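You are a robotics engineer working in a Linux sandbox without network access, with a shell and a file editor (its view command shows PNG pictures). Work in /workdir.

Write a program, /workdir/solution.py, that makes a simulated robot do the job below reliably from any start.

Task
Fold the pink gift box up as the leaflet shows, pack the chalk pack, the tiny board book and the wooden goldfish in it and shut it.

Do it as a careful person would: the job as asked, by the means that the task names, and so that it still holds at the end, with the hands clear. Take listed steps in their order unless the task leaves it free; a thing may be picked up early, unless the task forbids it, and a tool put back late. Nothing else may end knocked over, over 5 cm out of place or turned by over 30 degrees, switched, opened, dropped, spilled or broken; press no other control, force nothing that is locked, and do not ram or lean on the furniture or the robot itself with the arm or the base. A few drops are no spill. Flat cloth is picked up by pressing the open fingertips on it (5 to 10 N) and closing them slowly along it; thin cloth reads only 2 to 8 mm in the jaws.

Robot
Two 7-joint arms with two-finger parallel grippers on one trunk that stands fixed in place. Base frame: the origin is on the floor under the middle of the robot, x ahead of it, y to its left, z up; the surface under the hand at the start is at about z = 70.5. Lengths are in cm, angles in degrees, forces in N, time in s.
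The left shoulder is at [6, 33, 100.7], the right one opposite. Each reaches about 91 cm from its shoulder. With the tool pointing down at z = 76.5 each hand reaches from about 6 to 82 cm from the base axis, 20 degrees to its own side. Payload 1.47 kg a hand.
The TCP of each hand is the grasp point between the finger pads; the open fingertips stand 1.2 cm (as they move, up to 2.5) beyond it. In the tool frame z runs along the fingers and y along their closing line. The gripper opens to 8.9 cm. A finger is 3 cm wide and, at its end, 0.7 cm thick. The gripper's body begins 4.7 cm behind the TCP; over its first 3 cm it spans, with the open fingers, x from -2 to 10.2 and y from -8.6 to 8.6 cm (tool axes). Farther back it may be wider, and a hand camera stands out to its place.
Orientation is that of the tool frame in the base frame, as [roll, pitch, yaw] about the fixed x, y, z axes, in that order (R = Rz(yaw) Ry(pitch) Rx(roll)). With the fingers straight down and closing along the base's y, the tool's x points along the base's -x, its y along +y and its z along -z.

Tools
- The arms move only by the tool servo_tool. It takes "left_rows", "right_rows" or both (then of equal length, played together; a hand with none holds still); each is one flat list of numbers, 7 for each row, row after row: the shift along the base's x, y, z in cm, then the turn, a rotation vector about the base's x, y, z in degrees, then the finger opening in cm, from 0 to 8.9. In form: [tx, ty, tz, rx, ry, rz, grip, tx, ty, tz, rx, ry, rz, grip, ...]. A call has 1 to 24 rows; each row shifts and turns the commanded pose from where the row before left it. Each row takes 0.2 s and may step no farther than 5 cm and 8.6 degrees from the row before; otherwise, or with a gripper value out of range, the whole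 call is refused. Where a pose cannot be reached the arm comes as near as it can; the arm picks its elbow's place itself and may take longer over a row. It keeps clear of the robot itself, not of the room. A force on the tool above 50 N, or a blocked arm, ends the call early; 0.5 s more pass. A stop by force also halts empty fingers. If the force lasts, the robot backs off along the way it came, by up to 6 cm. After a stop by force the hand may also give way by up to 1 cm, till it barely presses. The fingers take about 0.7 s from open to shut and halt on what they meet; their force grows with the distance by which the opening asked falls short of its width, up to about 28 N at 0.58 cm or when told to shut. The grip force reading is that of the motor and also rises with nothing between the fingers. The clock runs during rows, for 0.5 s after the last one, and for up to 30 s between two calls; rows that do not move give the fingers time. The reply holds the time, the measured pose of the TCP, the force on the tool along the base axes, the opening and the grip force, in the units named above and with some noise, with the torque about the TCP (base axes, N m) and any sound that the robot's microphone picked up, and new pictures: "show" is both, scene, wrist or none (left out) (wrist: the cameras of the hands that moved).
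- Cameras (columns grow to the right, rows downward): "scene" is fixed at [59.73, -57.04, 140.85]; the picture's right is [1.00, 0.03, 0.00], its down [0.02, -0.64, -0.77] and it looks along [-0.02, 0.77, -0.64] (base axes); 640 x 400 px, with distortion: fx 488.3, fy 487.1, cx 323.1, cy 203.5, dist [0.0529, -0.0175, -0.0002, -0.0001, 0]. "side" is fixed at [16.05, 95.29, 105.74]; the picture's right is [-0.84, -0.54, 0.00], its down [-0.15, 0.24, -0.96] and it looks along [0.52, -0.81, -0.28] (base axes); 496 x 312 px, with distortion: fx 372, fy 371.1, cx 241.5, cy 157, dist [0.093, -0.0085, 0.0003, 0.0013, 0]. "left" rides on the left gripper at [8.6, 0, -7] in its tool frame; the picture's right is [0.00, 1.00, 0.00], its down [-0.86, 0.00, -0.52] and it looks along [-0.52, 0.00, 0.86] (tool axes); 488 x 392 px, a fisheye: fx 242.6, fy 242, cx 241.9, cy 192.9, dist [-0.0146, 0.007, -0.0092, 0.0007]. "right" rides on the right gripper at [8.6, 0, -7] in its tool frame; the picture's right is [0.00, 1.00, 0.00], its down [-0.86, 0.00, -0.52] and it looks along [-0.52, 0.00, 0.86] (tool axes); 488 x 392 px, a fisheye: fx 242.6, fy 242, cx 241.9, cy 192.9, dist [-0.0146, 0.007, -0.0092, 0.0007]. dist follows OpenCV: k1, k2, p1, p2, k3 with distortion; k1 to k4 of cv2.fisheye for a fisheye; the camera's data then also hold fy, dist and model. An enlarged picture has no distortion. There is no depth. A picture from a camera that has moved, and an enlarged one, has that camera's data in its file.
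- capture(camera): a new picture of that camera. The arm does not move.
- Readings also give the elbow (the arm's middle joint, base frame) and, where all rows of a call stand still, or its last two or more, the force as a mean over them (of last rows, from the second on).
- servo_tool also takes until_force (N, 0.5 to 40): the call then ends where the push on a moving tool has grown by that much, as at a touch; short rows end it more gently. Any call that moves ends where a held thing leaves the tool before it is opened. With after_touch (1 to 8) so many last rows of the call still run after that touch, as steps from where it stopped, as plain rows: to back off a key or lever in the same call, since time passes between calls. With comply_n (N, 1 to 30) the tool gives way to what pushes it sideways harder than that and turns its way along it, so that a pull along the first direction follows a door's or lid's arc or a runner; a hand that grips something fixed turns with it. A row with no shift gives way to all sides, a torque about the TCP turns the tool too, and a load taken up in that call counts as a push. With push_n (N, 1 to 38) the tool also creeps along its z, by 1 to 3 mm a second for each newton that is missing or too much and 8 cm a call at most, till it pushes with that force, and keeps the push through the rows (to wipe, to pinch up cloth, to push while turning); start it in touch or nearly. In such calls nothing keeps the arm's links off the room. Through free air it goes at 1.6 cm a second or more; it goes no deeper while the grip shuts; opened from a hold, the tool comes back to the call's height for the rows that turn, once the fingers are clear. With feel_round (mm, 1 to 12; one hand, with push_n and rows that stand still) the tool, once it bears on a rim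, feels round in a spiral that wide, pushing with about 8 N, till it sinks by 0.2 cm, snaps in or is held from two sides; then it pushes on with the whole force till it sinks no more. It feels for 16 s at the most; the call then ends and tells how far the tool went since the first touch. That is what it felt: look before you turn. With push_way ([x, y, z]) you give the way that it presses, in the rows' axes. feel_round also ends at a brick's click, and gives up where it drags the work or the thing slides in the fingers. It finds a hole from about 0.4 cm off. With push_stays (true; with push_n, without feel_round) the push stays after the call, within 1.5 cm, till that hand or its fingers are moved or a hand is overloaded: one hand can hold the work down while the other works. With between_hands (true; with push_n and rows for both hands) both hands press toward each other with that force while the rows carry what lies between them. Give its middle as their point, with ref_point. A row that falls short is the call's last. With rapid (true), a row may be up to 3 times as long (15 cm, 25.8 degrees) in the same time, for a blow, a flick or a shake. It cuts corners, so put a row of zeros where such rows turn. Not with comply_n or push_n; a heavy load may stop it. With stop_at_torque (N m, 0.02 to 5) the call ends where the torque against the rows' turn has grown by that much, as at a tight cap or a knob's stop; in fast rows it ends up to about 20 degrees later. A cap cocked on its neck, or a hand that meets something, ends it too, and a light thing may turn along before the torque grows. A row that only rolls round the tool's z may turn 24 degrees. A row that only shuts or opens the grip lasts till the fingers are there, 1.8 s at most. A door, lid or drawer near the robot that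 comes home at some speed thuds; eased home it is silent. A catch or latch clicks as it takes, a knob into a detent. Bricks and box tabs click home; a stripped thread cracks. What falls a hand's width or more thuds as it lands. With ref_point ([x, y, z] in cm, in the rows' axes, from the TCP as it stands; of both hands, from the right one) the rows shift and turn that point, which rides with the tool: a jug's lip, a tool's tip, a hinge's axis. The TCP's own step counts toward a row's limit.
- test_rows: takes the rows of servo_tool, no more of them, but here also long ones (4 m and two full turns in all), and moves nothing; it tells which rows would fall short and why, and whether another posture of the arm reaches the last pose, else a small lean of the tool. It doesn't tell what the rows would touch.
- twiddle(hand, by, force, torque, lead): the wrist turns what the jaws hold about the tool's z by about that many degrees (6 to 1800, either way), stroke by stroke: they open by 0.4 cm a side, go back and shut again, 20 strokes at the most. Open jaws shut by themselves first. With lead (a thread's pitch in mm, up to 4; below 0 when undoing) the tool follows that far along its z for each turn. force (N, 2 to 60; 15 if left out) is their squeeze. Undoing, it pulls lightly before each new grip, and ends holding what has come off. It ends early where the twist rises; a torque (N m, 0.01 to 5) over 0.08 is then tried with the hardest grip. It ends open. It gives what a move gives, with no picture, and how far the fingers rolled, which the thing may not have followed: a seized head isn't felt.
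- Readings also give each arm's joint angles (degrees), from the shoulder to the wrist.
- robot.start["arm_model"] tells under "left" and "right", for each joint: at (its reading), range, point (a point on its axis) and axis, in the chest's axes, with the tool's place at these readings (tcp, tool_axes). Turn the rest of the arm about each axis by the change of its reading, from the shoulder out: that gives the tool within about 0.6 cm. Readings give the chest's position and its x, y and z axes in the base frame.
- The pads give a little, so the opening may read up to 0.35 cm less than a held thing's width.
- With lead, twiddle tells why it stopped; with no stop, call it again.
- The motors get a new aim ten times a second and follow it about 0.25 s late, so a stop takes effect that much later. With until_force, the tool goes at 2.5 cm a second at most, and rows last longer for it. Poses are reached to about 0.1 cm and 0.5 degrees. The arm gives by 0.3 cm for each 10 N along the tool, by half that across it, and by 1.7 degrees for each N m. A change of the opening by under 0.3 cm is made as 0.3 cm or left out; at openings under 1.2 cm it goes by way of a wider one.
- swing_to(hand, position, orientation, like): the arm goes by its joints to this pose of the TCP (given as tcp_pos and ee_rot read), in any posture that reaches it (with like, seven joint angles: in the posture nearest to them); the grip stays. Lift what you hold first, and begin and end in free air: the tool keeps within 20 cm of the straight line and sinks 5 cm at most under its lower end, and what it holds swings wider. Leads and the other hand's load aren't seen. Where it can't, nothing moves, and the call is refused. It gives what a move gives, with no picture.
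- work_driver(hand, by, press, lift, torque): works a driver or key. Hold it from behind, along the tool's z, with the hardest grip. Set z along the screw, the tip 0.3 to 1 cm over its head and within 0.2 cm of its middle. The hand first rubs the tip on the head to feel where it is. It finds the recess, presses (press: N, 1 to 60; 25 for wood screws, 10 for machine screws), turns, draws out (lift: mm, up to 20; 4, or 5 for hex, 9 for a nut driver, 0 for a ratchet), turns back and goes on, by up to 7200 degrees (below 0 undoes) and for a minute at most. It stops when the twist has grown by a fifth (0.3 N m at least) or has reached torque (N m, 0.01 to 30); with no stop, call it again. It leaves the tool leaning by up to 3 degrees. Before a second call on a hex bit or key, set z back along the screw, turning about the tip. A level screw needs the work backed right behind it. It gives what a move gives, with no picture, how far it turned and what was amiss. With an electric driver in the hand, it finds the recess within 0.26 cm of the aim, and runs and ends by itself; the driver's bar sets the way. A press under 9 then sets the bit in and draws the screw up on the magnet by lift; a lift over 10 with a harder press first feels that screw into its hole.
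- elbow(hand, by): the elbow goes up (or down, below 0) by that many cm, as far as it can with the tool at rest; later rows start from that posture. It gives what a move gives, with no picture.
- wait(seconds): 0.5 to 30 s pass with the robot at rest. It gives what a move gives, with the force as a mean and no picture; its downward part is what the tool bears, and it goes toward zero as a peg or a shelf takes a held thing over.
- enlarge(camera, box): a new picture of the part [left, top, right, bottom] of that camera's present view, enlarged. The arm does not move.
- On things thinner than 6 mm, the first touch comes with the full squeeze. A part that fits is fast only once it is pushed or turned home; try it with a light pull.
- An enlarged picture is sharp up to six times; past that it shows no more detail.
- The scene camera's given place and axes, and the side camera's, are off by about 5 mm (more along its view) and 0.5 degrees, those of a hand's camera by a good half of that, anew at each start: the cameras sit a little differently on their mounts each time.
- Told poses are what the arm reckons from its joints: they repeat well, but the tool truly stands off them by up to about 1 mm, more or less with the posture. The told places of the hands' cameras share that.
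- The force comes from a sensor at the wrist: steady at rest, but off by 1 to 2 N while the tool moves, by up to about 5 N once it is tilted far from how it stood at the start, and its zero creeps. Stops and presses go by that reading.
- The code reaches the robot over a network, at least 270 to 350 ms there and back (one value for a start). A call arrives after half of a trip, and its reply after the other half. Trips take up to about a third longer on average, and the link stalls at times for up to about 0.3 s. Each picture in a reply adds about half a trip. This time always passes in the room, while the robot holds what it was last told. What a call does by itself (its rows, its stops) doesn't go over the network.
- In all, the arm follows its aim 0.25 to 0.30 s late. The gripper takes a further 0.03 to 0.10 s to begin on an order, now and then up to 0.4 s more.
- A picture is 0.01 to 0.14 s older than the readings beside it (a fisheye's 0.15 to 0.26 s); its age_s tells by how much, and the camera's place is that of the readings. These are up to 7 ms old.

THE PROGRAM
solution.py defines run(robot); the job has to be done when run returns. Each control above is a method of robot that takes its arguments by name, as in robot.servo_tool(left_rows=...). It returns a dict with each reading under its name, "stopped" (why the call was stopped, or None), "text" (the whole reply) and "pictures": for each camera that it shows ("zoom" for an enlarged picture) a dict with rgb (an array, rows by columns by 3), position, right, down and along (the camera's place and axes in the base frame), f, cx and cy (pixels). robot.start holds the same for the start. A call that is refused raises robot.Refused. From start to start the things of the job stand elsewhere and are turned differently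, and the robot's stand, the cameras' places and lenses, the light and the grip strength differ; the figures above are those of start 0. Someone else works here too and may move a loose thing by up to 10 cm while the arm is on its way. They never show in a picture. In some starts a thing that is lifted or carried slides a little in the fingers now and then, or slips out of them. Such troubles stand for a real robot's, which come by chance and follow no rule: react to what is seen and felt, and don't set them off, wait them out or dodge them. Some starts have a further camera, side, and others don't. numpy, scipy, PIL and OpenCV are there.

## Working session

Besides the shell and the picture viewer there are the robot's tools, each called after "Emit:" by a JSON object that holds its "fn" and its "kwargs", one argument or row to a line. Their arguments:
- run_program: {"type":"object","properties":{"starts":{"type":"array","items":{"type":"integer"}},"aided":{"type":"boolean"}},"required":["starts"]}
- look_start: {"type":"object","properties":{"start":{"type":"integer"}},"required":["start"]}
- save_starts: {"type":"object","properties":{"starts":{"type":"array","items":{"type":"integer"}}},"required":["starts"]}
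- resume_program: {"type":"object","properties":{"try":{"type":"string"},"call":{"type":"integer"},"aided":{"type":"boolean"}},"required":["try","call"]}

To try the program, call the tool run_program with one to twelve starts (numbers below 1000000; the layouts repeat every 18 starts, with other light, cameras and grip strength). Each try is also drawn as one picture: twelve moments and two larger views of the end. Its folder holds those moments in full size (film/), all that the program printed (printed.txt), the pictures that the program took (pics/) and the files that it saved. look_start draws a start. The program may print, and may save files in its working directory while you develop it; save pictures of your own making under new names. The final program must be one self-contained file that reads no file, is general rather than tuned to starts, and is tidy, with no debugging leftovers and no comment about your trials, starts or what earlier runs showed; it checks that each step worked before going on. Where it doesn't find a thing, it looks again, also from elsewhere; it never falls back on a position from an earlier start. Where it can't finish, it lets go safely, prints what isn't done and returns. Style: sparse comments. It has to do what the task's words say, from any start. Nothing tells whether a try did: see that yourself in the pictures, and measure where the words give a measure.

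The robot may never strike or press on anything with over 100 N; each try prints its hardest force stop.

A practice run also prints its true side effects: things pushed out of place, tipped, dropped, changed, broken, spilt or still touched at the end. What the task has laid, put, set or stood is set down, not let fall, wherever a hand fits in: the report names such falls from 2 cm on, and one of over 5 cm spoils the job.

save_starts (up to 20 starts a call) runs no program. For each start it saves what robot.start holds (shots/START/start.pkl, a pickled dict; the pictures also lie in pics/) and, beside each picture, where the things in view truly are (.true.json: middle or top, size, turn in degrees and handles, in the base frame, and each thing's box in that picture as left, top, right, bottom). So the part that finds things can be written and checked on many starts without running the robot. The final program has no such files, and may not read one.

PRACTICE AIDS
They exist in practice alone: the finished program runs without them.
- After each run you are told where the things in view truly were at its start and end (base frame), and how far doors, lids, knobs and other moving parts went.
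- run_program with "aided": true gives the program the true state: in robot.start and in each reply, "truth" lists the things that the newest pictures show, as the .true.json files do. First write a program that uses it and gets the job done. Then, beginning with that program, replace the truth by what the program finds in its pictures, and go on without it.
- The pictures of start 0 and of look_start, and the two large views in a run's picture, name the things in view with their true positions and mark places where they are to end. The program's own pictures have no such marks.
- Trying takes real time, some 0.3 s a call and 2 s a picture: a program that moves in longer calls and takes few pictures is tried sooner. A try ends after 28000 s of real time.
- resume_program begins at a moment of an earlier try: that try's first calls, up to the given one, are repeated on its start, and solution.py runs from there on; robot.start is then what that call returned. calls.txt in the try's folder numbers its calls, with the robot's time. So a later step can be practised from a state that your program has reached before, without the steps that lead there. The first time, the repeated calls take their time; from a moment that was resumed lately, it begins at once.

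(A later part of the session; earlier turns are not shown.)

```bash
cd /workdir; cat src/c_ways.py
```

```text
# ---------------------------------------------------------------- ways of the fingertips (box frame, left side)

HIGH = 26.0
BESIDE, ABOVE, LOW = vec(-99, 19, 12), vec(-99, -99, HIGH), vec(-99, -99, 12)
FINGERTIPS = np.array([(x * a, y * b, z) for a in (1, -1) for b in (1, -1) for x, y, z in (
    (1.2, 0.65, 0), (1.48, 0.65, -0.12), (1.6, 0.65, -0.4), (0.7, 1.3, -1.0))])


def between(keys, steps=6):
    return [key for a, b in zip(keys, keys[1:]) for key in np.linspace(a, b, steps, endpoint=False)] + [keys[-1]]


def porch(pose, by, side):
    """The way in to a pose: from at least so far out and up as `side` says, then along the fingers."""
    near = backed(pose, by)
    return [shifted(near, np.maximum(0, side - tips_of(near))), near]


def poke(point, normal, R):
    """Shut fingers that touch a face at this point."""
    return tips_at(point - normal * np.max(FINGERTIPS @ R.T @ normal), R, 0.0)


def pad_behind(edge, along, normal, R, grip, depth, outward):
    """The outer pad behind a panel's edge, with the fingertip `depth` past that edge."""
    if R[:, 2] @ normal < 0:
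        return tips_at(edge + depth * R[:, 2], R, grip, outward)
    return tips_at(edge - depth * along - 1.3 * abs(R[:, 0] @ normal) * normal, R, grip, outward)


def look_pose(around, height, away, askew):
    R = tool(around - askew, 18, around)
    return away * heading(around) + height * Z - R @ CAMERA, R, 8.9


USUAL = (120, 105, 90, 135, 60, 150)
SEAT = poke(vec(-1, 8.5, 6.2), -Z, tool(90, 15, 180))
LID_PRESS = tips_at(vec(-3.6, 0, 6.1), tool(90), 0.0)


def front_way(a):
    edge, axes = outside_at("front", {"front": a}, -11.15, 3.5)
    R = rot(-np.interp(a, [0, 45, 90], [30, 15, 0]) * V) @ rot(-np.interp(a, [45, 100], [0, 15]) * U) @ tool(90)
    grip = np.interp(a, [60, 110], [5.5, 3.0])
    return pad_behind(edge, -axes[:, 0], axes[:, 2], R, grip, np.interp(a, [0, 45], [2.0, 1.3]), -U)


WING_EDGE, WING_OUTWARD = vec(20.2, 10.2, 0), vec(0.948, 0.317, 0)


def prise_way(lid, past):
    """Shut fingers flat against the wing's edge, `past` beyond it."""
    point, _ = outside_at("left wing", {"lid": lid}, *(WING_EDGE - past * WING_OUTWARD)[:2])
    return poke(point, -WING_OUTWARD, tool(108.5))


def back_lift_way(a, lid):
    """The outer pad under the flap's left edge; it turns to stay flat on that edge."""
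    edge, _ = outside_at("flap", {"back": a, "lid": lid}, np.interp(a, [0, 62], [23.5, 24.5]), 7.2)
    R = rot(-34 * U) @ tool(-np.degrees(np.arctan2(sind(34) * sind(a + lid), cosd(a + lid))))
    return tips_at(edge + min(2.6, (edge[2] - 0.55) / cosd(34)) * R[:, 2], R, 4.0, U + V)


def back_way(a, lid, u, lean=0.0):
    """Shut fingers behind the lid with their tips at u; short of upright their side meets the flap's edge."""
    edge, axes = outside_at("lid", {"back": a, "lid": lid}, 26.75, -2)
    R = rot(lean * V) @ tool(0, max(0, 20 - 2 * lean), 90)
    if a + lid + lean < 90:
        return tips_at(edge + R @ vec(1.6, 0, 27.15 - u), R, 0.0)
    return poke(edge - (26.75 - u) * axes[:, 0], axes[:, 2], R)


def ear_way(wall, wall_angle, b):
    """Shut fingers low on the ear, where their push hardly tilts its wall."""
    ear, front = "left " + wall + " ear", wall == "front"
    point, axes = outside_at(ear, {wall: wall_angle, ear: b}, -7.4 if front else 7.1, 12.1)
    toward = np.interp(b, [90, 150], [110, 95]) if front else np.interp(b, [0, 70, 150], [62, 118, 128])
    return poke(point, axes[:, 2], tool(20, 48, toward))


def lid_grip(back, lid, out=0):
    """The pads on the lid from above; they lie across its crease with the flap."""
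    point, axes = outside_at("lid", {"back": back, "lid": lid}, 20.4, 3.3)
    R = rot(-(back + lid - 90) * V) @ tool(90, out, 90)
    return tips_at(point + CARD / 2 * axes[:, 2], R, CARD)


def side_tool(out, forward):
    return rot(-out * U) @ rot(-forward * V) @ tool(0)


def side_angles(a, b):
    top = np.interp(b, [0, 26, 48, 115, 162, 180], [0, 14, 27, 97, 97, 82])
    return {"left outer": a, "left top": top, "left inner": b - top}


def side_way(a, b, depth):
    """The outer pad behind the inner wall, with the outer wall raised by a and the inner one by b more."""
    edge, axes = outside_at("left inner", side_angles(a, b), -1.5, 20.82)
    R = side_tool(38, np.interp(a, [40, 85], [0, 15]))
    return pad_behind(edge, axes[:, 1], axes[:, 2], R, 5.0, depth, V)


SIDE_KEYS = [(7, 8, 2.0), (20, 14, 2.2), (40, 20, 2.6), (90, 25, 3.0), (90, 67, 2.55), (90, 110, 2.1)]


def side_fork_way(a, b):
    """The outer finger backs the outer wall; the inner one presses the wall's top flat, then rolls the inner wall over."""
    reach = np.interp(b, [75, 100, 120, 145, 180], [3.0, 0.9, 0.9, 2.7, 3.55])
    point, axes = outside_at("left inner", side_angles(a, b), -1.5, 15.31 + reach)
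    point = point - np.interp(b, [88, 110, 120, 140], [0, 0.5, 0.5, 0]) * Z
    out = np.interp(a + b, [140, 180, 225], [36, 25, 0])
    R = side_tool(out, np.interp(out, [10, 36], [24, 15]))
    point = point - 1.3 * abs(R[:, 0] @ axes[:, 2]) * axes[:, 2]
    outer = np.interp(b, [60, 80, 120, 180], [9.6, 9.15, 9.15, 8.97]) + 8 * cosd(a)
    return tips_at(point, R, min(4.5, (outer - point[1]) / cosd(out)), -V)


def stow_pose(u, v, height, lean, grip):
    return tips_at(vec(u, v, height), tool(180, lean, 180), grip)


PEEK = stow_pose(-2, 0, 15, 15, 8.9)


def wing_way(back, lid, b):
    point, axes = outside_at("left wing", {"back": back, "lid": lid, "left wing": b}, 17.3, 11.4)
    toward = np.interp(b, [0, 70, 160], [70, 110, 135])
    return poke(point, axes[:, 2], tool(toward + 180, 68, toward))


def flap_grip(back, lid, f):
    """From the side, so that bending the flap only rolls the wrist."""
    point, axes = outside_at("flap", {"back": back, "lid": lid, "flap": f}, 25.5, 4.5)
    R = rot(-(back + lid + f - 90) * V) @ tool(90, 82, 90)
    return tips_at(point + CARD / 2 * axes[:, 2], R, CARD)


FLAP_KEYS = [(2.6, 20.5), (2.4, 19.3), (1.3, 17.8), (0.5, 16.4), (0.2, 15.4), (-0.1, 14.6)]
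WEDGE_KEYS = [(16, 108, 2.5, 4.2, 15), (18, 109, 2.7, 4.2, 15), (30, 110, 4.2, 4.1, 8), (45, 111, 5.5, 4.0, 0),
              (56, 111, 5.5, 4.0, 0), (62, 111, 5.5, 3.9, 0), (67, 110, 5.5, 3.6, 0)]
LID_KEYS = [(67, 15, 5.8, 5.5), (69, 12, 7.0, 5.5), (76, 5, 7.5, 5.2), (83, 0, 7.5, 4.5)]


def flap_way(u, z):
    """The front finger presses the flap down; the back one waits behind the lid."""
    return tips_at(vec(u, 1.15, z), tool(90, np.interp(z, [14.6, 19.3], [15, 28]), 90), 7.0, -U)


def wedge_way(lid, flap, on_lid, on_flap, out):
    """One fingertip on the lid and one on the flap, each so far from the crease between them."""
    angles = {"back": 90, "lid": lid, "flap": flap}
    a, b = outside_at("lid", angles, 21.55 - on_lid, 1)[0], outside_at("flap", angles, 21.55 + on_flap, 1)[0]
    tilt = rot(-np.degrees(np.arctan2(a[2] - b[2], a[0] - b[0])) * V)
    return tips_at(a + tilt @ Z * 1.25 * sind(out), tilt @ tool(90, out, 90), np.linalg.norm(a - b), U)


def lid_way(lid, lean, grip, on_lid):
    point, _ = outside_at("lid", {"back": 90, "lid": lid}, 21.55 - on_lid, 1)
    return tips_at(point, rot(-lean * V) @ tool(90), grip, U)


# How the other hand holds the box, and from which side it comes; a hold with an opening is a pinch.
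Hold = namedtuple("Hold", "pose side opening", defaults=(BESIDE, None))
DRAG = Hold(tips_at(vec(1, 2, CARD), tool(90), 8.4), LOW)
HOLD_MIDDLE = Hold(poke(vec(2.8, 1.0, CARD), -Z, tool(0, 40, 90)))
HOLD_FLOOR = Hold(poke(vec(0.7, 6.0, CARD), -Z, tool(228, 40, 90)))
HOLD_SIDE = Hold(poke(vec(0.3, 13.8, CARD), -Z, tool(0, 40, 90)))
CLAMP = Hold(tips_at(vec(-5.4, 4.2, 3.2), tool(90, 30, 90), CARD), BESIDE, 3.5)
SIDE_CLAMP = Hold(tips_at(vec(-0.7, 8.5, 4.5), tool(0, 47, 180), 0.9), BESIDE, 3.5)
LID_CLAMP = Hold(lid_grip(90, 0, 35), ABOVE, 6.0)
BACKING = Hold(poke(vec(5.54, 0, 4.3), -U, tool(-30, 60, 55)))


# ---------------------------------------------------------------- where the box has to lie for each step

class Needs:
    """Poses of the working hand, holds of the other one, and spots (u, v) that must be on the table or past its edge."""

    def __init__(self, work, holds, on_table=((-5.4, 4.2), (-5.4, -4.2)), off_table=()):
        self.work, self.holds = work, holds
        self.other = [pose for hold in holds for pose in entered([hold.pose], 8 if hold.opening else 6, hold.side)]
        self.on_table, self.off_table = (np.array([(*p, 0) for p in spots]).reshape(-1, 3) for spots in (on_table, off_table))

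    def ways(self, s):
        return [(hand, way) for hand, way in ((s, self.work), (-s, self.other)) if way]

    def lack_of_room(self, s, places, room, margin):
        body = np.array([(0, 1, 2.4), (0, -1, 2.4), (0, 8.6, -6), (0, -8.6, -6), (10.4, 0, -8), (0, 0, -20)])
        points = [pose[0] + (body + np.outer([1, -1, 0, 0, 0, 0], V) * pose[2] / 2) @ pose[1].T
                  for pose in (Box(0, 0, 0).world(way, hand) for hand, way in self.ways(s)) for pose in pose]
        lack = np.maximum(0, 1.8 + margin - room.clearance(placed(np.concatenate(points) - TABLE * Z, places)).min(1))
        on, off = (placed(spots * (1, s, 1), places)[..., 0] - room.edge for spots in (self.on_table, self.off_table))
        return lack + np.maximum(0, 0.3 + 0.7 * margin - on).sum(1) + np.maximum(0, off + 0.9 + 0.9 * margin).sum(1)

    def lack_of_reach(self, s, places, arms, margin):
        return sum(arms[hand].shortfall([pose for place in places for pose in Box(*place).world(way, hand)], 0.7 + 1.8 * margin)
                   .reshape(len(places), -1).max(1) for hand, way in self.ways(s))


def placed(points, places):
    """Points of the box frame in the base frame, for each of several places of the box."""
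    turns = Rotation.from_euler("z", places[:, 2:], degrees=True).as_matrix()
    return points @ turns.mT + np.c_[places[:, :2], np.full(len(places), TABLE)][:, None]


def entered(way, by, side):
    return porch(way[0], by, side) + way


FOR_FRONT = Needs(entered([shifted(front_way(0), -2 * U)] + [front_way(a) for a in (45, 90, 148)], 2, LOW),
                  [HOLD_MIDDLE], on_table=[(-2, 0)], off_table=[(-10, 1.9), (-10, 5.1)])
FOR_BACK = Needs(entered([prise_way(0, -2.5)], 0, LOW) + entered([shifted(back_lift_way(0, 12), 2.5 * V), back_lift_way(63, 35)], 0, LOW)
                 + entered([shifted(back_way(28, 18, 23.5), 3 * U), back_way(98, 33, 24)], 0, LOW + 6 * Z)
                 + entered([back_way(68, 17, 12, 24), back_way(148, 12, 11.6, 5)], 0, ABOVE),
                 [HOLD_MIDDLE, HOLD_FLOOR, HOLD_SIDE], on_table=[(-1, 0), (-2, -7), (-2, -14.2)])
FOR_EARS = Needs([pose for wall in ("back", "front") for pose in entered([ear_way(wall, 85, b) for b in (-20, 30, 90, 158)], 7, BESIDE)],
                 [CLAMP])
FOR_SIDE = Needs(entered([shifted(side_way(*SIDE_KEYS[0]), V)] + [side_way(*key) for key in SIDE_KEYS[2:]], 5, BESIDE)
                 + [side_fork_way(25, 57), side_fork_way(90, 120), side_fork_way(90, 180), SEAT], [CLAMP])
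FOR_SQUARING = Needs(entered([lid_grip(75, 18), lid_grip(98, -20)], 9, ABOVE), [CLAMP])
FOR_PACKING = Needs([stow_pose(0.7, v, z, lean, 5) for v, lean in ((-3.2, 10), (3.2, 10), (0, 20)) for z in (1.2, 9)] + [PEEK], [])
FOR_WING = Needs(entered([wing_way(90, 0, b) for b in (-25, 70, 165)], 7, BESIDE), [LID_CLAMP])
FOR_FLAP = Needs(entered([flap_grip(90, 0, 0), flap_grip(90, 0, 92)], 9, BESIDE), [SIDE_CLAMP])
FOR_SHUTTING = Needs(entered([flap_way(*FLAP_KEYS[0]), flap_way(*FLAP_KEYS[-1]), wedge_way(*WEDGE_KEYS[3]), LID_PRESS], 4.5, ABOVE),
                     [BACKING._replace(pose=shifted(BACKING.pose, 2 * U))], on_table=[(-5.5, 9), (-5.5, -9)])
```

```bash
cd /workdir; cat src/d_ops.py
```

```text
# ---------------------------------------------------------------- looking, holding and shifting the box

DOWN = [0, 0, -1]


class Bench:
    def __init__(self, robot):
        self.bot = Robot(robot)
        self.mounts = {s: np.zeros(6) for s in HAND}
        self.box = self.room = None
        self.before, self.seated, self.tolerated, self.caution = {}, set(), {}, 0.0
        self.holder, self.held_at, self.pressing = None, None, False

    def go(self, s, way, **options):
        return self.bot.move(s, self.box.world(way, s), **options)

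    def glide(self, s, pose, **options):
        self.bot.glide(s, self.box.world([pose], s)[0], **options)

    def planned(self, s):
        p, R, grip = self.bot.aim(s)
        M = np.eye(3) if s > 0 else FLIP
        return M @ self.box.local(p), M @ self.box.axes.T @ R @ M, grip

    def reaches(self, s, way, box=None, margin=0.7):
        return not self.bot.arms[s].shortfall((box or self.box).world(way, s), margin).any()

    def enter(self, s, pose, by, side):
        """Brings the hand from free air to `by` short of the pose."""
        far, near = porch(pose, by, side)
        way = self.box.world([far, near, pose], s)
        if self.holder is None and self.bot.crowding(-s, [self.bot.aim(-s)], way).any():
            self.stand_back(-s, way)
        self.glide(s, far)
        self.go(s, [near])

    def leave(self, s, by, side):
        far, near = porch(self.planned(s), by, side)
        self.go(s, [near], step=2.0)
        self.go(s, [far], step=3.5)

    def lift(self, s, by):
        self.bot.move(s, [shifted(self.bot.aim(s), by * Z)], step=0.5)

    # looking

    def views(self, *hands):
        self.bot.settle(*hands, show="wrist")
        return [View(self.bot.reading["pictures"][HAND[s]], self.mounts[s], self.bot.measured(-s)) for s in hands]

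    def outlook(self, s, choices=USUAL, height=33.0, away=21.0, box=None, others=None):
        """The first of these sides from which the hand can look at the box with ease, clear of the other arm."""
        poses = (box or self.box).world([look_pose(around, height, away + more, askew)
                                         for more in (0, 8, 16) for around in choices for askew in (0, 30)], s)
        wound = np.abs([self.bot.arms[s].twist(p, R) for p, R, _ in poses]) - 135
        crowded = self.bot.crowding(s, poses, others or [self.bot.aim(-s)])
        return poses[np.argmin(self.bot.arms[s].shortfall(poses, 2.0) + np.maximum(0, wound) / 10 + crowded)]

    def go_to_look(self, s, pose):
        if np.linalg.norm(pose[0] - self.bot.aim(s)[0]) > 2.5:
            self.bot.glide(s, pose)

    def stand_back(self, s, others, box=None):
        self.go_to_look(s, self.outlook(s, box=box, others=others + [self.bot.aim(-s)]))

    def survey(self):
        """Finds the blank and what lies round it, and calibrates the hands' cameras on the blank."""
        for x, y in ((54, 38), (46, 48), (62, 28), (54, 38)):
            for s in HAND:
                self.bot.glide(s, (vec(x, y if s > 0 else y - 55, TABLE + 37), tool(70 * s), 8.9), together=True)
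            wide = self.views(1, -1)
            place = find_blank(wide)
            if place is None:
                continue
            self.box, views = Box(*place), wide[:]
            for choices, height, away in (((65, 80, 50, 95), 23.0, 23.0), (USUAL, 33.0, 21.0)):
                for s in HAND:
                    self.bot.straighten(s)
                for s in HAND:
                    self.bot.glide(s, self.outlook(s, choices, height, away), together=True)
                views += self.views(1, -1)
            if calibrate(self.box, [Silhouette(view) for view in views], self.mounts) < 0.025:
                self.room = Room(wide, self.box.place)
                return wide
            for mount in self.mounts.values():
                mount[:] = 0
        raise Failed("the flat box isn't to be seen")

    def expect(self, angles):
        """What a step is to change; the next look starts from these angles and searches them anew."""
        self.before = {name: self.box.angles[name] for name in angles} | self.before
        self.box.angles.update(angles)

    def update(self, views):
        """Fits the box to new pictures; returns whether they show it."""
        silhouettes, angles = [Silhouette(view) for view in views], self.box.angles
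        springy = ["lid", "flap"] + ["back"] * (len(self.seated) < 2) + ["front"] * (len(self.seated) < 2 and self.held_at is not CLAMP)
        springy += [HAND[s] + " " + part for s in HAND if s not in self.seated for part in ("outer", "top", "inner")]
        loose = {name: 4 for name in springy if angles[name]} | dict.fromkeys(self.before, 25)
        box = fit_box(self.box, silhouettes, loose)
        if any(abs(box.angles[name] - angles[name]) > 9 for name in self.before):
            box = best_of([box, fit_box(Box(*self.box.place, angles | self.before), silhouettes, loose)], silhouettes)
        if max(silhouette.mismatch(box) for silhouette in silhouettes) > 0.025:
            box = best_of([box, fit_box(search_box(self.box, silhouettes), silhouettes, dict.fromkeys(loose, 25))], silhouettes)
            if max(silhouette.mismatch(box) for silhouette in silhouettes) > 0.06:
                return False
        self.box, self.before = box, {}
        return True

    def look(self):
        free = sorted((s for s in HAND if s != self.holder), key=lambda s: not self.bot.queue[s])
        for choices, height in ((USUAL, 33.0), ((75, 60, 90, 45), 38.0), ((150, 165, 110, 200), 38.0)):
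            for s in free:
                self.go_to_look(s, self.outlook(s, choices, height))
            if self.update(self.views(*free)):
                for s in free:
                    self.bot.straighten(s)
                return
        raise Failed("the box isn't to be seen")

    # holding

    def holds(self, s, hold):
        if self.holder == s and self.held_at is hold:
            return True
        self.let_go()
        return False

    def now_holding(self, s, hold):
        self.holder, self.held_at, meant = s, hold, self.planned(s)[0]
        self.look()
        if np.linalg.norm((self.planned(s)[0] - meant)[:2]) > 2.0:
            raise Failed("the box isn't where it was")

    def hold_down(self, s, hold, force):
        if self.holds(s, hold):
            return
        self.enter(s, shifted(hold.pose, 2 * Z), 2.5, hold.side)
        if self.go(s, [shifted(hold.pose, 2 * Z), shifted(hold.pose, 0.3 * Z)], step=1.0, until_force=8):
            raise Failed("the fingers meet something above the card")
        self.bot.stay(s, 10, push_n=force, push_way=DOWN, push_stays=True)
        slack = self.bot.force(s) * (1, 1, 0) / 35
        if np.linalg.norm(slack) > 0.05:
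            self.bot.move(s, [shifted(self.bot.aim(s), slack)], rest=3, push_n=force, push_way=DOWN, push_stays=True)
        self.now_holding(s, hold)

    def pinch(self, s, pose, opening, side):
        """Takes a panel by its faces; the pose's own opening is its thickness."""
        self.enter(s, opened(pose, opening), 7, side)
        if self.go(s, [opened(pose, opening)], step=1.5, until_force=8):
            raise Failed("the fingers meet something on their way in")
        self.bot.grip(s, pose[2] + 1.1, step=0.6)
        self.bot.grip(s, 0.0)
        self.bot.stay(s, 1)
        if not -0.2 < self.bot.pose(s)[2] - pose[2] < 0.4:
            raise Failed("the card isn't between the fingers")

    def clamp(self, s, hold):
        if self.holds(s, hold):
            return
        angles = self.box.angles
        pose = lid_grip(angles["back"], angles["lid"], 35) if hold is LID_CLAMP else hold.pose
        self.pinch(s, pose, hold.opening + 0.15 * min(20, abs(90 - angles["front"])), hold.side)
        if hold is CLAMP:
            angles["front"] = 90
        self.now_holding(s, hold)

    def press(self):
        if not self.pressing:
            self.bot.stay(self.holder, 7, push_n=9, push_way=DOWN, push_stays=True)
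        self.pressing = True

    def ease(self):
        """Takes the downward push off without letting go."""
        if self.pressing:
            self.lift(self.holder, 0.03 * max(0, self.bot.force(self.holder)[2]) + 0.05)
            self.bot.settle(self.holder)
        self.pressing = False

    def let_go(self):
        s, hold = self.holder, self.held_at
        if s is None:
            return
        self.ease()
        self.holder = self.held_at = None
        if hold.opening:
            self.bot.grip(s, 4.0)
            self.leave(s, 8, hold.side)
        else:
            self.lift(s, 1.5)
            self.leave(s, 4, hold.side)
            self.bot.settle(s)

    def retreat(self):
        """Takes both hands off the box, whatever they were doing."""
        self.bot.carrying = False
        for s in sorted(HAND, key=lambda s: s == self.holder):
            try:
                if s == self.holder:
                    self.let_go()
                elif tips_of(self.bot.pose(s))[2] < TABLE + HIGH - 1:
                    width = self.bot.pose(s)[2]
                    if self.bot.aim(s)[2] < width - 0.1:
                        self.bot.grip(s, min(8.9, width + 2.5))
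                    self.leave(s, 8, ABOVE)
                self.bot.settle(s)
            except Failed:
                self.bot.sent[s] = self.bot.measured(s)

    # shifting

    def plan(self, needs, sides):
        """The working side and the place to which the box has to go first, if any."""
        now, outline = self.box.place, self.box.outline()

        def lack(s, place):
            reach = needs.lack_of_reach(s, place[None], self.bot.arms, self.caution)
            return (needs.lack_of_room(s, place[None], self.room, 0) + 3 * reach)[0]

        here = {s: lack(s, now) for s in sides}
        if min(here.values()) <= self.tolerated.get((needs, sides), 0):
            return min(sides, key=here.get), None
        places = np.array([(self.room.edge + x, y, yaw) for x in np.arange(1.5, 15) for y in range(4, 42, 2) for yaw in range(-48, 55, 6)])
        least = min(0.8, self.room.clearance(self.box.point(outline)).min())
        crowded = sum(np.maximum(0, wanted - self.room.clearance(placed(outline, now + (places - now) * f)).min(1))
                      for f, wanted in ((0.25, least), (0.5, least), (0.75, least), (1, 2.0)))
        effort = np.linalg.norm(places[:, :2] - now[:2], axis=1) / 20 + (abs(places[:, 2] - now[2]) + abs(places[:, 2] - 5)) / 80
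        best = (np.inf, None, None)
        for s in sides:
            cost = effort + 0.5 * sides.index(s) + 5 * (crowded + needs.lack_of_room(s, places, self.room, 1))
            for batch in np.array_split(np.argsort(cost)[:1600], 20):
                if cost[batch[0]] >= best[0]:
                    break
                total = cost[batch] + 5 * needs.lack_of_reach(s, places[batch], self.bot.arms, 1 + self.caution)
                if total.min() < best[0]:
                    best = (total.min(), s, places[batch[total.argmin()]])
        _, s, goal = best
        there = lack(s, goal)
        self.tolerated[needs, sides] = there + 0.5 * (there > 0)
        return s, goal if there < here[s] - 0.1 else None

    def bring(self, needs, *sides):
        """Shifts the box to where both hands can do a step; returns the side that is to work."""
        for _ in range(4):
            s, goal = self.plan(needs, sides)
            if goal is None:
                return s
            if self.box.angles["front"] < 60:
                self.drag(goal)
            else:
                usual = SIDE_CLAMP if len(self.seated) == 2 else CLAMP
                options = [(self.holder, self.held_at)] + [(-s, hold) for hold in needs.holds] + [(1, usual), (-1, usual)]
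                able = ((h, hold) for h, hold in options
                        if h and hold.opening and all(self.reaches(h, [hold.pose], box) for box in (self.box, Box(*goal))))
                self.clamp(*next(able, (1, usual)))
                self.ease()
                self.take_along(goal, step=1.2, turn=3.5)
            self.look()
        raise Failed("the box doesn't go where it is needed")

    def take_along(self, goal, **options):
        """The holding hand takes the box to the goal; the other one keeps out of the way."""
        s, start = self.holder, self.box.place
        way = [Box(*(start + (goal - start) * f)).world([self.planned(s)], s)[0] for f in span(0, 1, 0.25)[1:]]
        self.stand_back(-s, way, Box(*goal))
        self.bot.move(s, way, **options)
        self.box.place = goal

    def drag(self, goal):
        """The fingertips slip a little on the flat blank, so they go beyond the goal."""
        self.hold_down(1, DRAG, 12)
        way = goal - self.box.place
        beyond = np.r_[way[:2] * (0.24 + 0.3 / max(1.0, np.linalg.norm(way[:2]))), 0.2 * way[2]]
        self.take_along(goal + beyond, step=0.9, turn=3, rest=2, push_n=12, push_way=DOWN, push_stays=True)
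        self.box.place = goal


# ---------------------------------------------------------------- the steps of the job

SLOTS = {"chalk pack": (2.9, 0.0), "wooden goldfish": (-3.2, 0.0), "tiny board book": (-0.3, 0.9)}


class Job(Bench):
    def __init__(self, robot):
        super().__init__(robot)
        self.toys, self.packed = {}, {}

    def angle(self, *parts, side=None):
        return sum(self.box.angles[HAND[side] + " " + part if side else part] for part in parts)

    def expect_side(self, s, **angles):
        self.expect({HAND[s] + " " + part.replace("_", " "): angle for part, angle in angles.items()})

    def fold_front(self):
        s = self.bring(FOR_FRONT, 1, -1)
        self.hold_down(-s, HOLD_MIDDLE, 22)
        first = max(0, self.angle("front") - 20)
        outside = shifted(front_way(first), -2 * U)
        self.expect({"front": 81})
        self.enter(s, outside, 2, LOW)
        self.go(s, [outside] + [front_way(a) for a in span(first, 148, 6)], step=0.8, rest=2)
        self.bot.wait(4)
        self.go(s, [front_way(a) for a in span(148, 68, 10)], step=1.2)
        self.leave(s, 5, LOW)

    def prise_lid(self, force):
        """Lifts the lid by friction on its wing's edge until its crease keeps a bend."""
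        def push(lid):
            return dict(push_n=force, push_way=(self.box.axes @ (-rot(-lid * V) @ WING_OUTWARD * (1, s, 1))).tolist())

        s = self.bring(FOR_BACK, 1, -1)
        self.hold_down(-s, HOLD_MIDDLE, 22)
        beside = prise_way(0, -0.8)
        self.enter(s, shifted(beside, 0.7 * Z), 0, LOW)
        if not self.go(s, [shifted(beside, -0.8 * Z)], step=0.15, until_force=2.5):
            raise Failed("the fingers don't find the table")
        off = (self.planned(s)[0] - beside[0])[2] * Z - 0.03 * Z
        self.expect({"lid": 13})
        self.go(s, [shifted(prise_way(0, past), off) for past in (-0.8, 0.3)], step=0.2)
        self.bot.stay(s, 6, **push(0))
        self.bot.sent[s] = self.box.world([prise_way(0, 0.3)], s)[0]
        for lid in (0, 17, 34):
            self.go(s, [prise_way(lid + more, 0.3) for more in (8.5, 17)], step=0.3, **push(lid + 8.5))
            if np.linalg.norm(self.bot.force(s)) < 2:
                break
        self.go(s, [shifted(self.planned(s), 3.5 * WING_OUTWARD)], step=0.6)
        self.leave(s, 0, LOW + 4 * Z)

    def lift_back(self):
        s = self.bring(FOR_BACK, 1, -1)
        self.hold_down(-s, HOLD_FLOOR, 22)
        back, lid = self.angle("back"), self.angle("lid")
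        way = [back_lift_way(a, lid + min(20, (a - back) * 4 / 3)) for a in span(back, 63, 3)]
        outside = shifted(way[0], 2.5 * V)
        self.expect({"back": 27, "lid": 16})
        self.enter(s, shifted(outside, 1.5 * Z), 0, LOW)
        self.go(s, [outside, way[0]], step=0.5)
        self.go(s, way, step=1.6, rest=2)
        self.go(s, way[:len(way) // 4:-2], step=2.2)
        self.go(s, [shifted(self.planned(s), 5 * V)])
        self.leave(s, 0, LOW + 9 * Z)

    def push_back(self, top):
        """First by the flap's edge, where the fingers get behind; once the wall stands, low down and far over."""
        s = self.bring(FOR_BACK, 1, -1)
        self.hold_down(-s, HOLD_SIDE, 26)
        back, lid = self.angle("back"), self.angle("lid")
        if back < 60:
            keys = [(back, lid, 23.5, 0), (60, lid + 15, 24.0, 0), (98, lid + 15, 24.0, 0), (112, lid + 6, 16, 6)]
        else:
            keys = [(back, lid, 12, max(15, 115 - back - lid)), (100, lid, 12, 15)]
        way = [back_way(*key) for key in between(keys + [(122, lid, 12, 10), (top, lid - 6, 11.6, 5)], 7)]
        self.expect({"back": 86, "lid": lid})
        self.enter(s, shifted(way[0], 3 * U), 0, LOW + 6 * Z if back < 40 else ABOVE)
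        self.go(s, way, step=1.6, rest=2)
        self.bot.wait(10)
        self.go(s, [back_way(*key) for key in between([(top, lid - 6, 11.6, 5), (110, lid, 12, 10), (68, lid, 12, 24)], 5)], step=1.3)
        self.leave(s, 0, ABOVE)

    def steady(self, needs, *sides):
        s = self.bring(needs, *sides)
        self.clamp(-s, *needs.holds)
        self.press()
        return s

    def unfolded_ears(self, s):
        return [wall for wall in ("back", "front") if self.angle(wall + " ear", side=s) < 76]

    def fold_ears(self, s, top):
        self.steady(FOR_EARS, s)
        for wall in self.unfolded_ears(s):
            lean, first = self.angle(wall), self.angle(wall + " ear", side=s) - 20
            self.expect({HAND[s] + " " + wall + " ear": 89, "back": self.angle("back")})
            self.enter(s, ear_way(wall, lean, first), 7, BESIDE)
            self.go(s, [ear_way(wall, lean, first)], step=1.5)
            self.go(s, [ear_way(wall, lean, b) for b in span(first, top, 9)], step=0.8, rest=8)
            self.go(s, [ear_way(wall, lean, b) for b in span(top, 65, 14)], step=1.2)
            self.leave(s, 8, BESIDE)

    def square_lid(self, more):
        """Stands the back wall upright and straightens the lid, so that neither is in the side wall's way."""
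        s = self.steady(FOR_SQUARING, 1, -1)
        now = self.angle("back"), self.angle("lid")
        over = 98 + more * (now[0] < 82), -20 - more * (sum(now) > 92)
        self.expect({"back": 84, "lid": -2})
        self.pinch(s, lid_grip(*now), 7.0, ABOVE)
        self.go(s, [opened(lid_grip(*key), 0.0) for key in between([now, over], 10)], step=0.5, turn=2.5, rest=12)
        self.go(s, [opened(lid_grip(88, -3), 0.0)], step=0.5, turn=2.5, rest=1)
        self.bot.grip(s, 5.0)
        self.leave(s, 9, ABOVE)

    def raise_side(self, s):
        """The holding hand tips the box, so that the other one gets a finger under the side."""
        self.steady(FOR_SIDE, s)
        a, b = self.angle("outer", side=s), self.angle("top", "inner", side=s)
        keys = [key for key in SIDE_KEYS if key[0] > a + 5]
        way = [side_way(*key) for key in between([(a - 8, b, 2.0)] * (a > 12) + keys, 7)]
        self.expect_side(s, outer=50, top=42, inner=12)
        if a <= 12:
            self.ease()
            level, pivot = self.planned(-s), (9.0 if self.angle("outer", side=-s) > 60 else 20.8) * V
            tip = rot(-np.degrees(2.9 / (20.8 + pivot[1])) * U)
            self.go(-s, [(pivot + tip @ (level[0] - pivot), tip @ level[1], 0.0)], step=0.3, turn=1)
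        self.enter(s, shifted(way[0], V), 5, BESIDE)
        self.go(s, [shifted(way[0], V), way[0]], step=0.9)
        if a <= 12:
            self.go(-s, [level], step=0.3, turn=1)
            self.press()
        self.go(s, way, step=0.9)
        self.go(s, [shifted(self.planned(s), vec(0, v, 5)) for v in (3, 14)], step=1.5)
        self.leave(s, 0, BESIDE)

    def lock_side(self, s, force):
        """Rolls the inner wall over the ears, squeezes the double wall and presses its tabs down into their slots."""
        self.steady(FOR_SIDE, s)
        a, b = self.angle("outer", side=s), self.angle("top", "inner", side=s) + 3
        standing, clicks = a > 80 and b > 160, self.bot.clicks
        self.expect_side(s, outer=90, top=88, inner=92)
        if not standing:
            keys = [(a - 25, min(b, 60)), (a, min(b, 60)), (90, 75)]
            self.enter(s, side_fork_way(*keys[0]), 5, BESIDE)
            self.go(s, [side_fork_way(*key) for key in between(keys)], step=0.8)
            self.go(s, [side_fork_way(90, x) for x in span(75, 115, 4)], step=0.45, rest=2)
            self.go(s, [side_fork_way(90, x) for x in span(115, 180, 4)], step=0.45, rest=1)
            self.bot.grip(s, 0.0)
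            self.bot.stay(s, 3)
            self.bot.grip(s, 3.0)
            self.go(s, [backed(self.planned(s), 2), shifted(backed(self.planned(s), 2), 3.5 * Z)], step=1.2)
            self.glide(s, shifted(SEAT, 1.5 * Z))
        else:
            self.enter(s, shifted(SEAT, 1.5 * Z), 3, BESIDE)
        if self.go(s, [shifted(SEAT, 0.2 * Z)], step=0.3, until_force=8) and tips_of(self.planned(s))[2] > 7.3:
            raise Failed("the wall stands too high")
        self.bot.stay(s, 12, push_n=force, push_way=DOWN)
        height = (self.bot.pose(s)[0] - self.box.world([SEAT], s)[0][0])[2]
        self.lift(s, 2)
        self.leave(s, 4, BESIDE)
        if self.bot.clicks > clicks + 1 or standing and -0.7 < height < 0:
            self.seated.add(s)
            self.box.angles.update({HAND[s] + " top": 90, HAND[s] + " inner": 90, "back": 89})

    def fold_wing(self, s, top):
        self.bring(FOR_WING, s)
        self.clamp(-s, LID_CLAMP)
        back, lid, first = self.angle("back"), self.angle("lid"), self.angle("wing", side=s) - 25
        self.expect_side(s, wing=91)
        self.enter(s, wing_way(back, lid, first), 7, BESIDE)
        self.go(s, [wing_way(back, lid, first)], step=1.5)
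        self.go(s, [wing_way(back, lid, b) for b in span(first, top, 9)], step=0.8, rest=12)
        self.go(s, [wing_way(back, lid, b) for b in span(top, 65, 14)], step=1.2)
        self.leave(s, 8, BESIDE)
        self.go_to_look(s, self.outlook(s))
        self.let_go()

    def back_up(self):
        """One hand stands behind the back wall; returns the other."""
        s = self.bring(FOR_SHUTTING, 1, -1)
        if not self.holds(-s, BACKING):
            self.look()
            self.enter(-s, shifted(BACKING.pose, 2 * U), 6, BESIDE)
            self.go(-s, [shifted(BACKING.pose, 2 * U), shifted(BACKING.pose, 0.5 * U)], step=1.5)
            self.go(-s, [BACKING.pose], step=0.3)
            self.now_holding(-s, BACKING)
        return s

    def bend_flap(self, top):
        s = self.steady(FOR_FLAP, -1, 1)
        back, lid, now = self.angle("back"), self.angle("lid"), self.angle("flap")
        self.expect({"flap": 47, "lid": lid})
        self.pinch(s, flap_grip(back, lid, now), 6.0, BESIDE)
        self.go(s, [opened(flap_grip(back, lid, f), 0.0) for f in span(now, top, 5)], turn=5.5, rest=10)
        self.go(s, [opened(flap_grip(back, lid, f), 0.0) for f in span(top, top - 44, 7)])
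        self.bot.grip(s, 2.0)
        self.leave(s, 9, BESIDE)

    def tuck(self, more):
        """Brings the lid down with its flap held in, until the flap is inside the front wall."""
        s = self.back_up()
        lid, flap = self.angle("lid"), self.angle("flap")
        keys = [(key[0], key[1] + more, *key[2:]) for key in WEDGE_KEYS if key[0] > lid + 8 or key[0] > 60]
        if lid < 14:
            way = [flap_way(*key) for key in FLAP_KEYS]
        else:
            way = [wedge_way(*key) for key in between([(lid - 5, max(flap - 10, 48), 4.5, 4.0, 8), keys[0]], 8)]
        self.expect({"flap": 97, "lid": 82})
        self.enter(s, way[0], 4.5, ABOVE)
        self.go(s, way[:1], step=1.5)
        self.go(s, way, step=0.4)
        self.go(s, [wedge_way(*key) for key in between(keys, 5)], step=0.45, turn=3.5)
        self.go(s, [lid_way(*key) for key in between(LID_KEYS, 5)], step=0.45, turn=3.5, rest=2)
        self.lift(s, 1.5)
        self.leave(s, 0, ABOVE)

    def press_lid(self):
        s = self.back_up()
        self.expect({"flap": 88, "lid": 91})
        self.enter(s, shifted(LID_PRESS, 4 * Z), 0, ABOVE)
        self.go(s, [shifted(LID_PRESS, -0.3 * Z)], step=0.3, until_force=9)
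        self.bot.stay(s, 10, push_n=10, push_way=DOWN)
        self.lift(s, 2)
        self.leave(s, 0, ABOVE)
```

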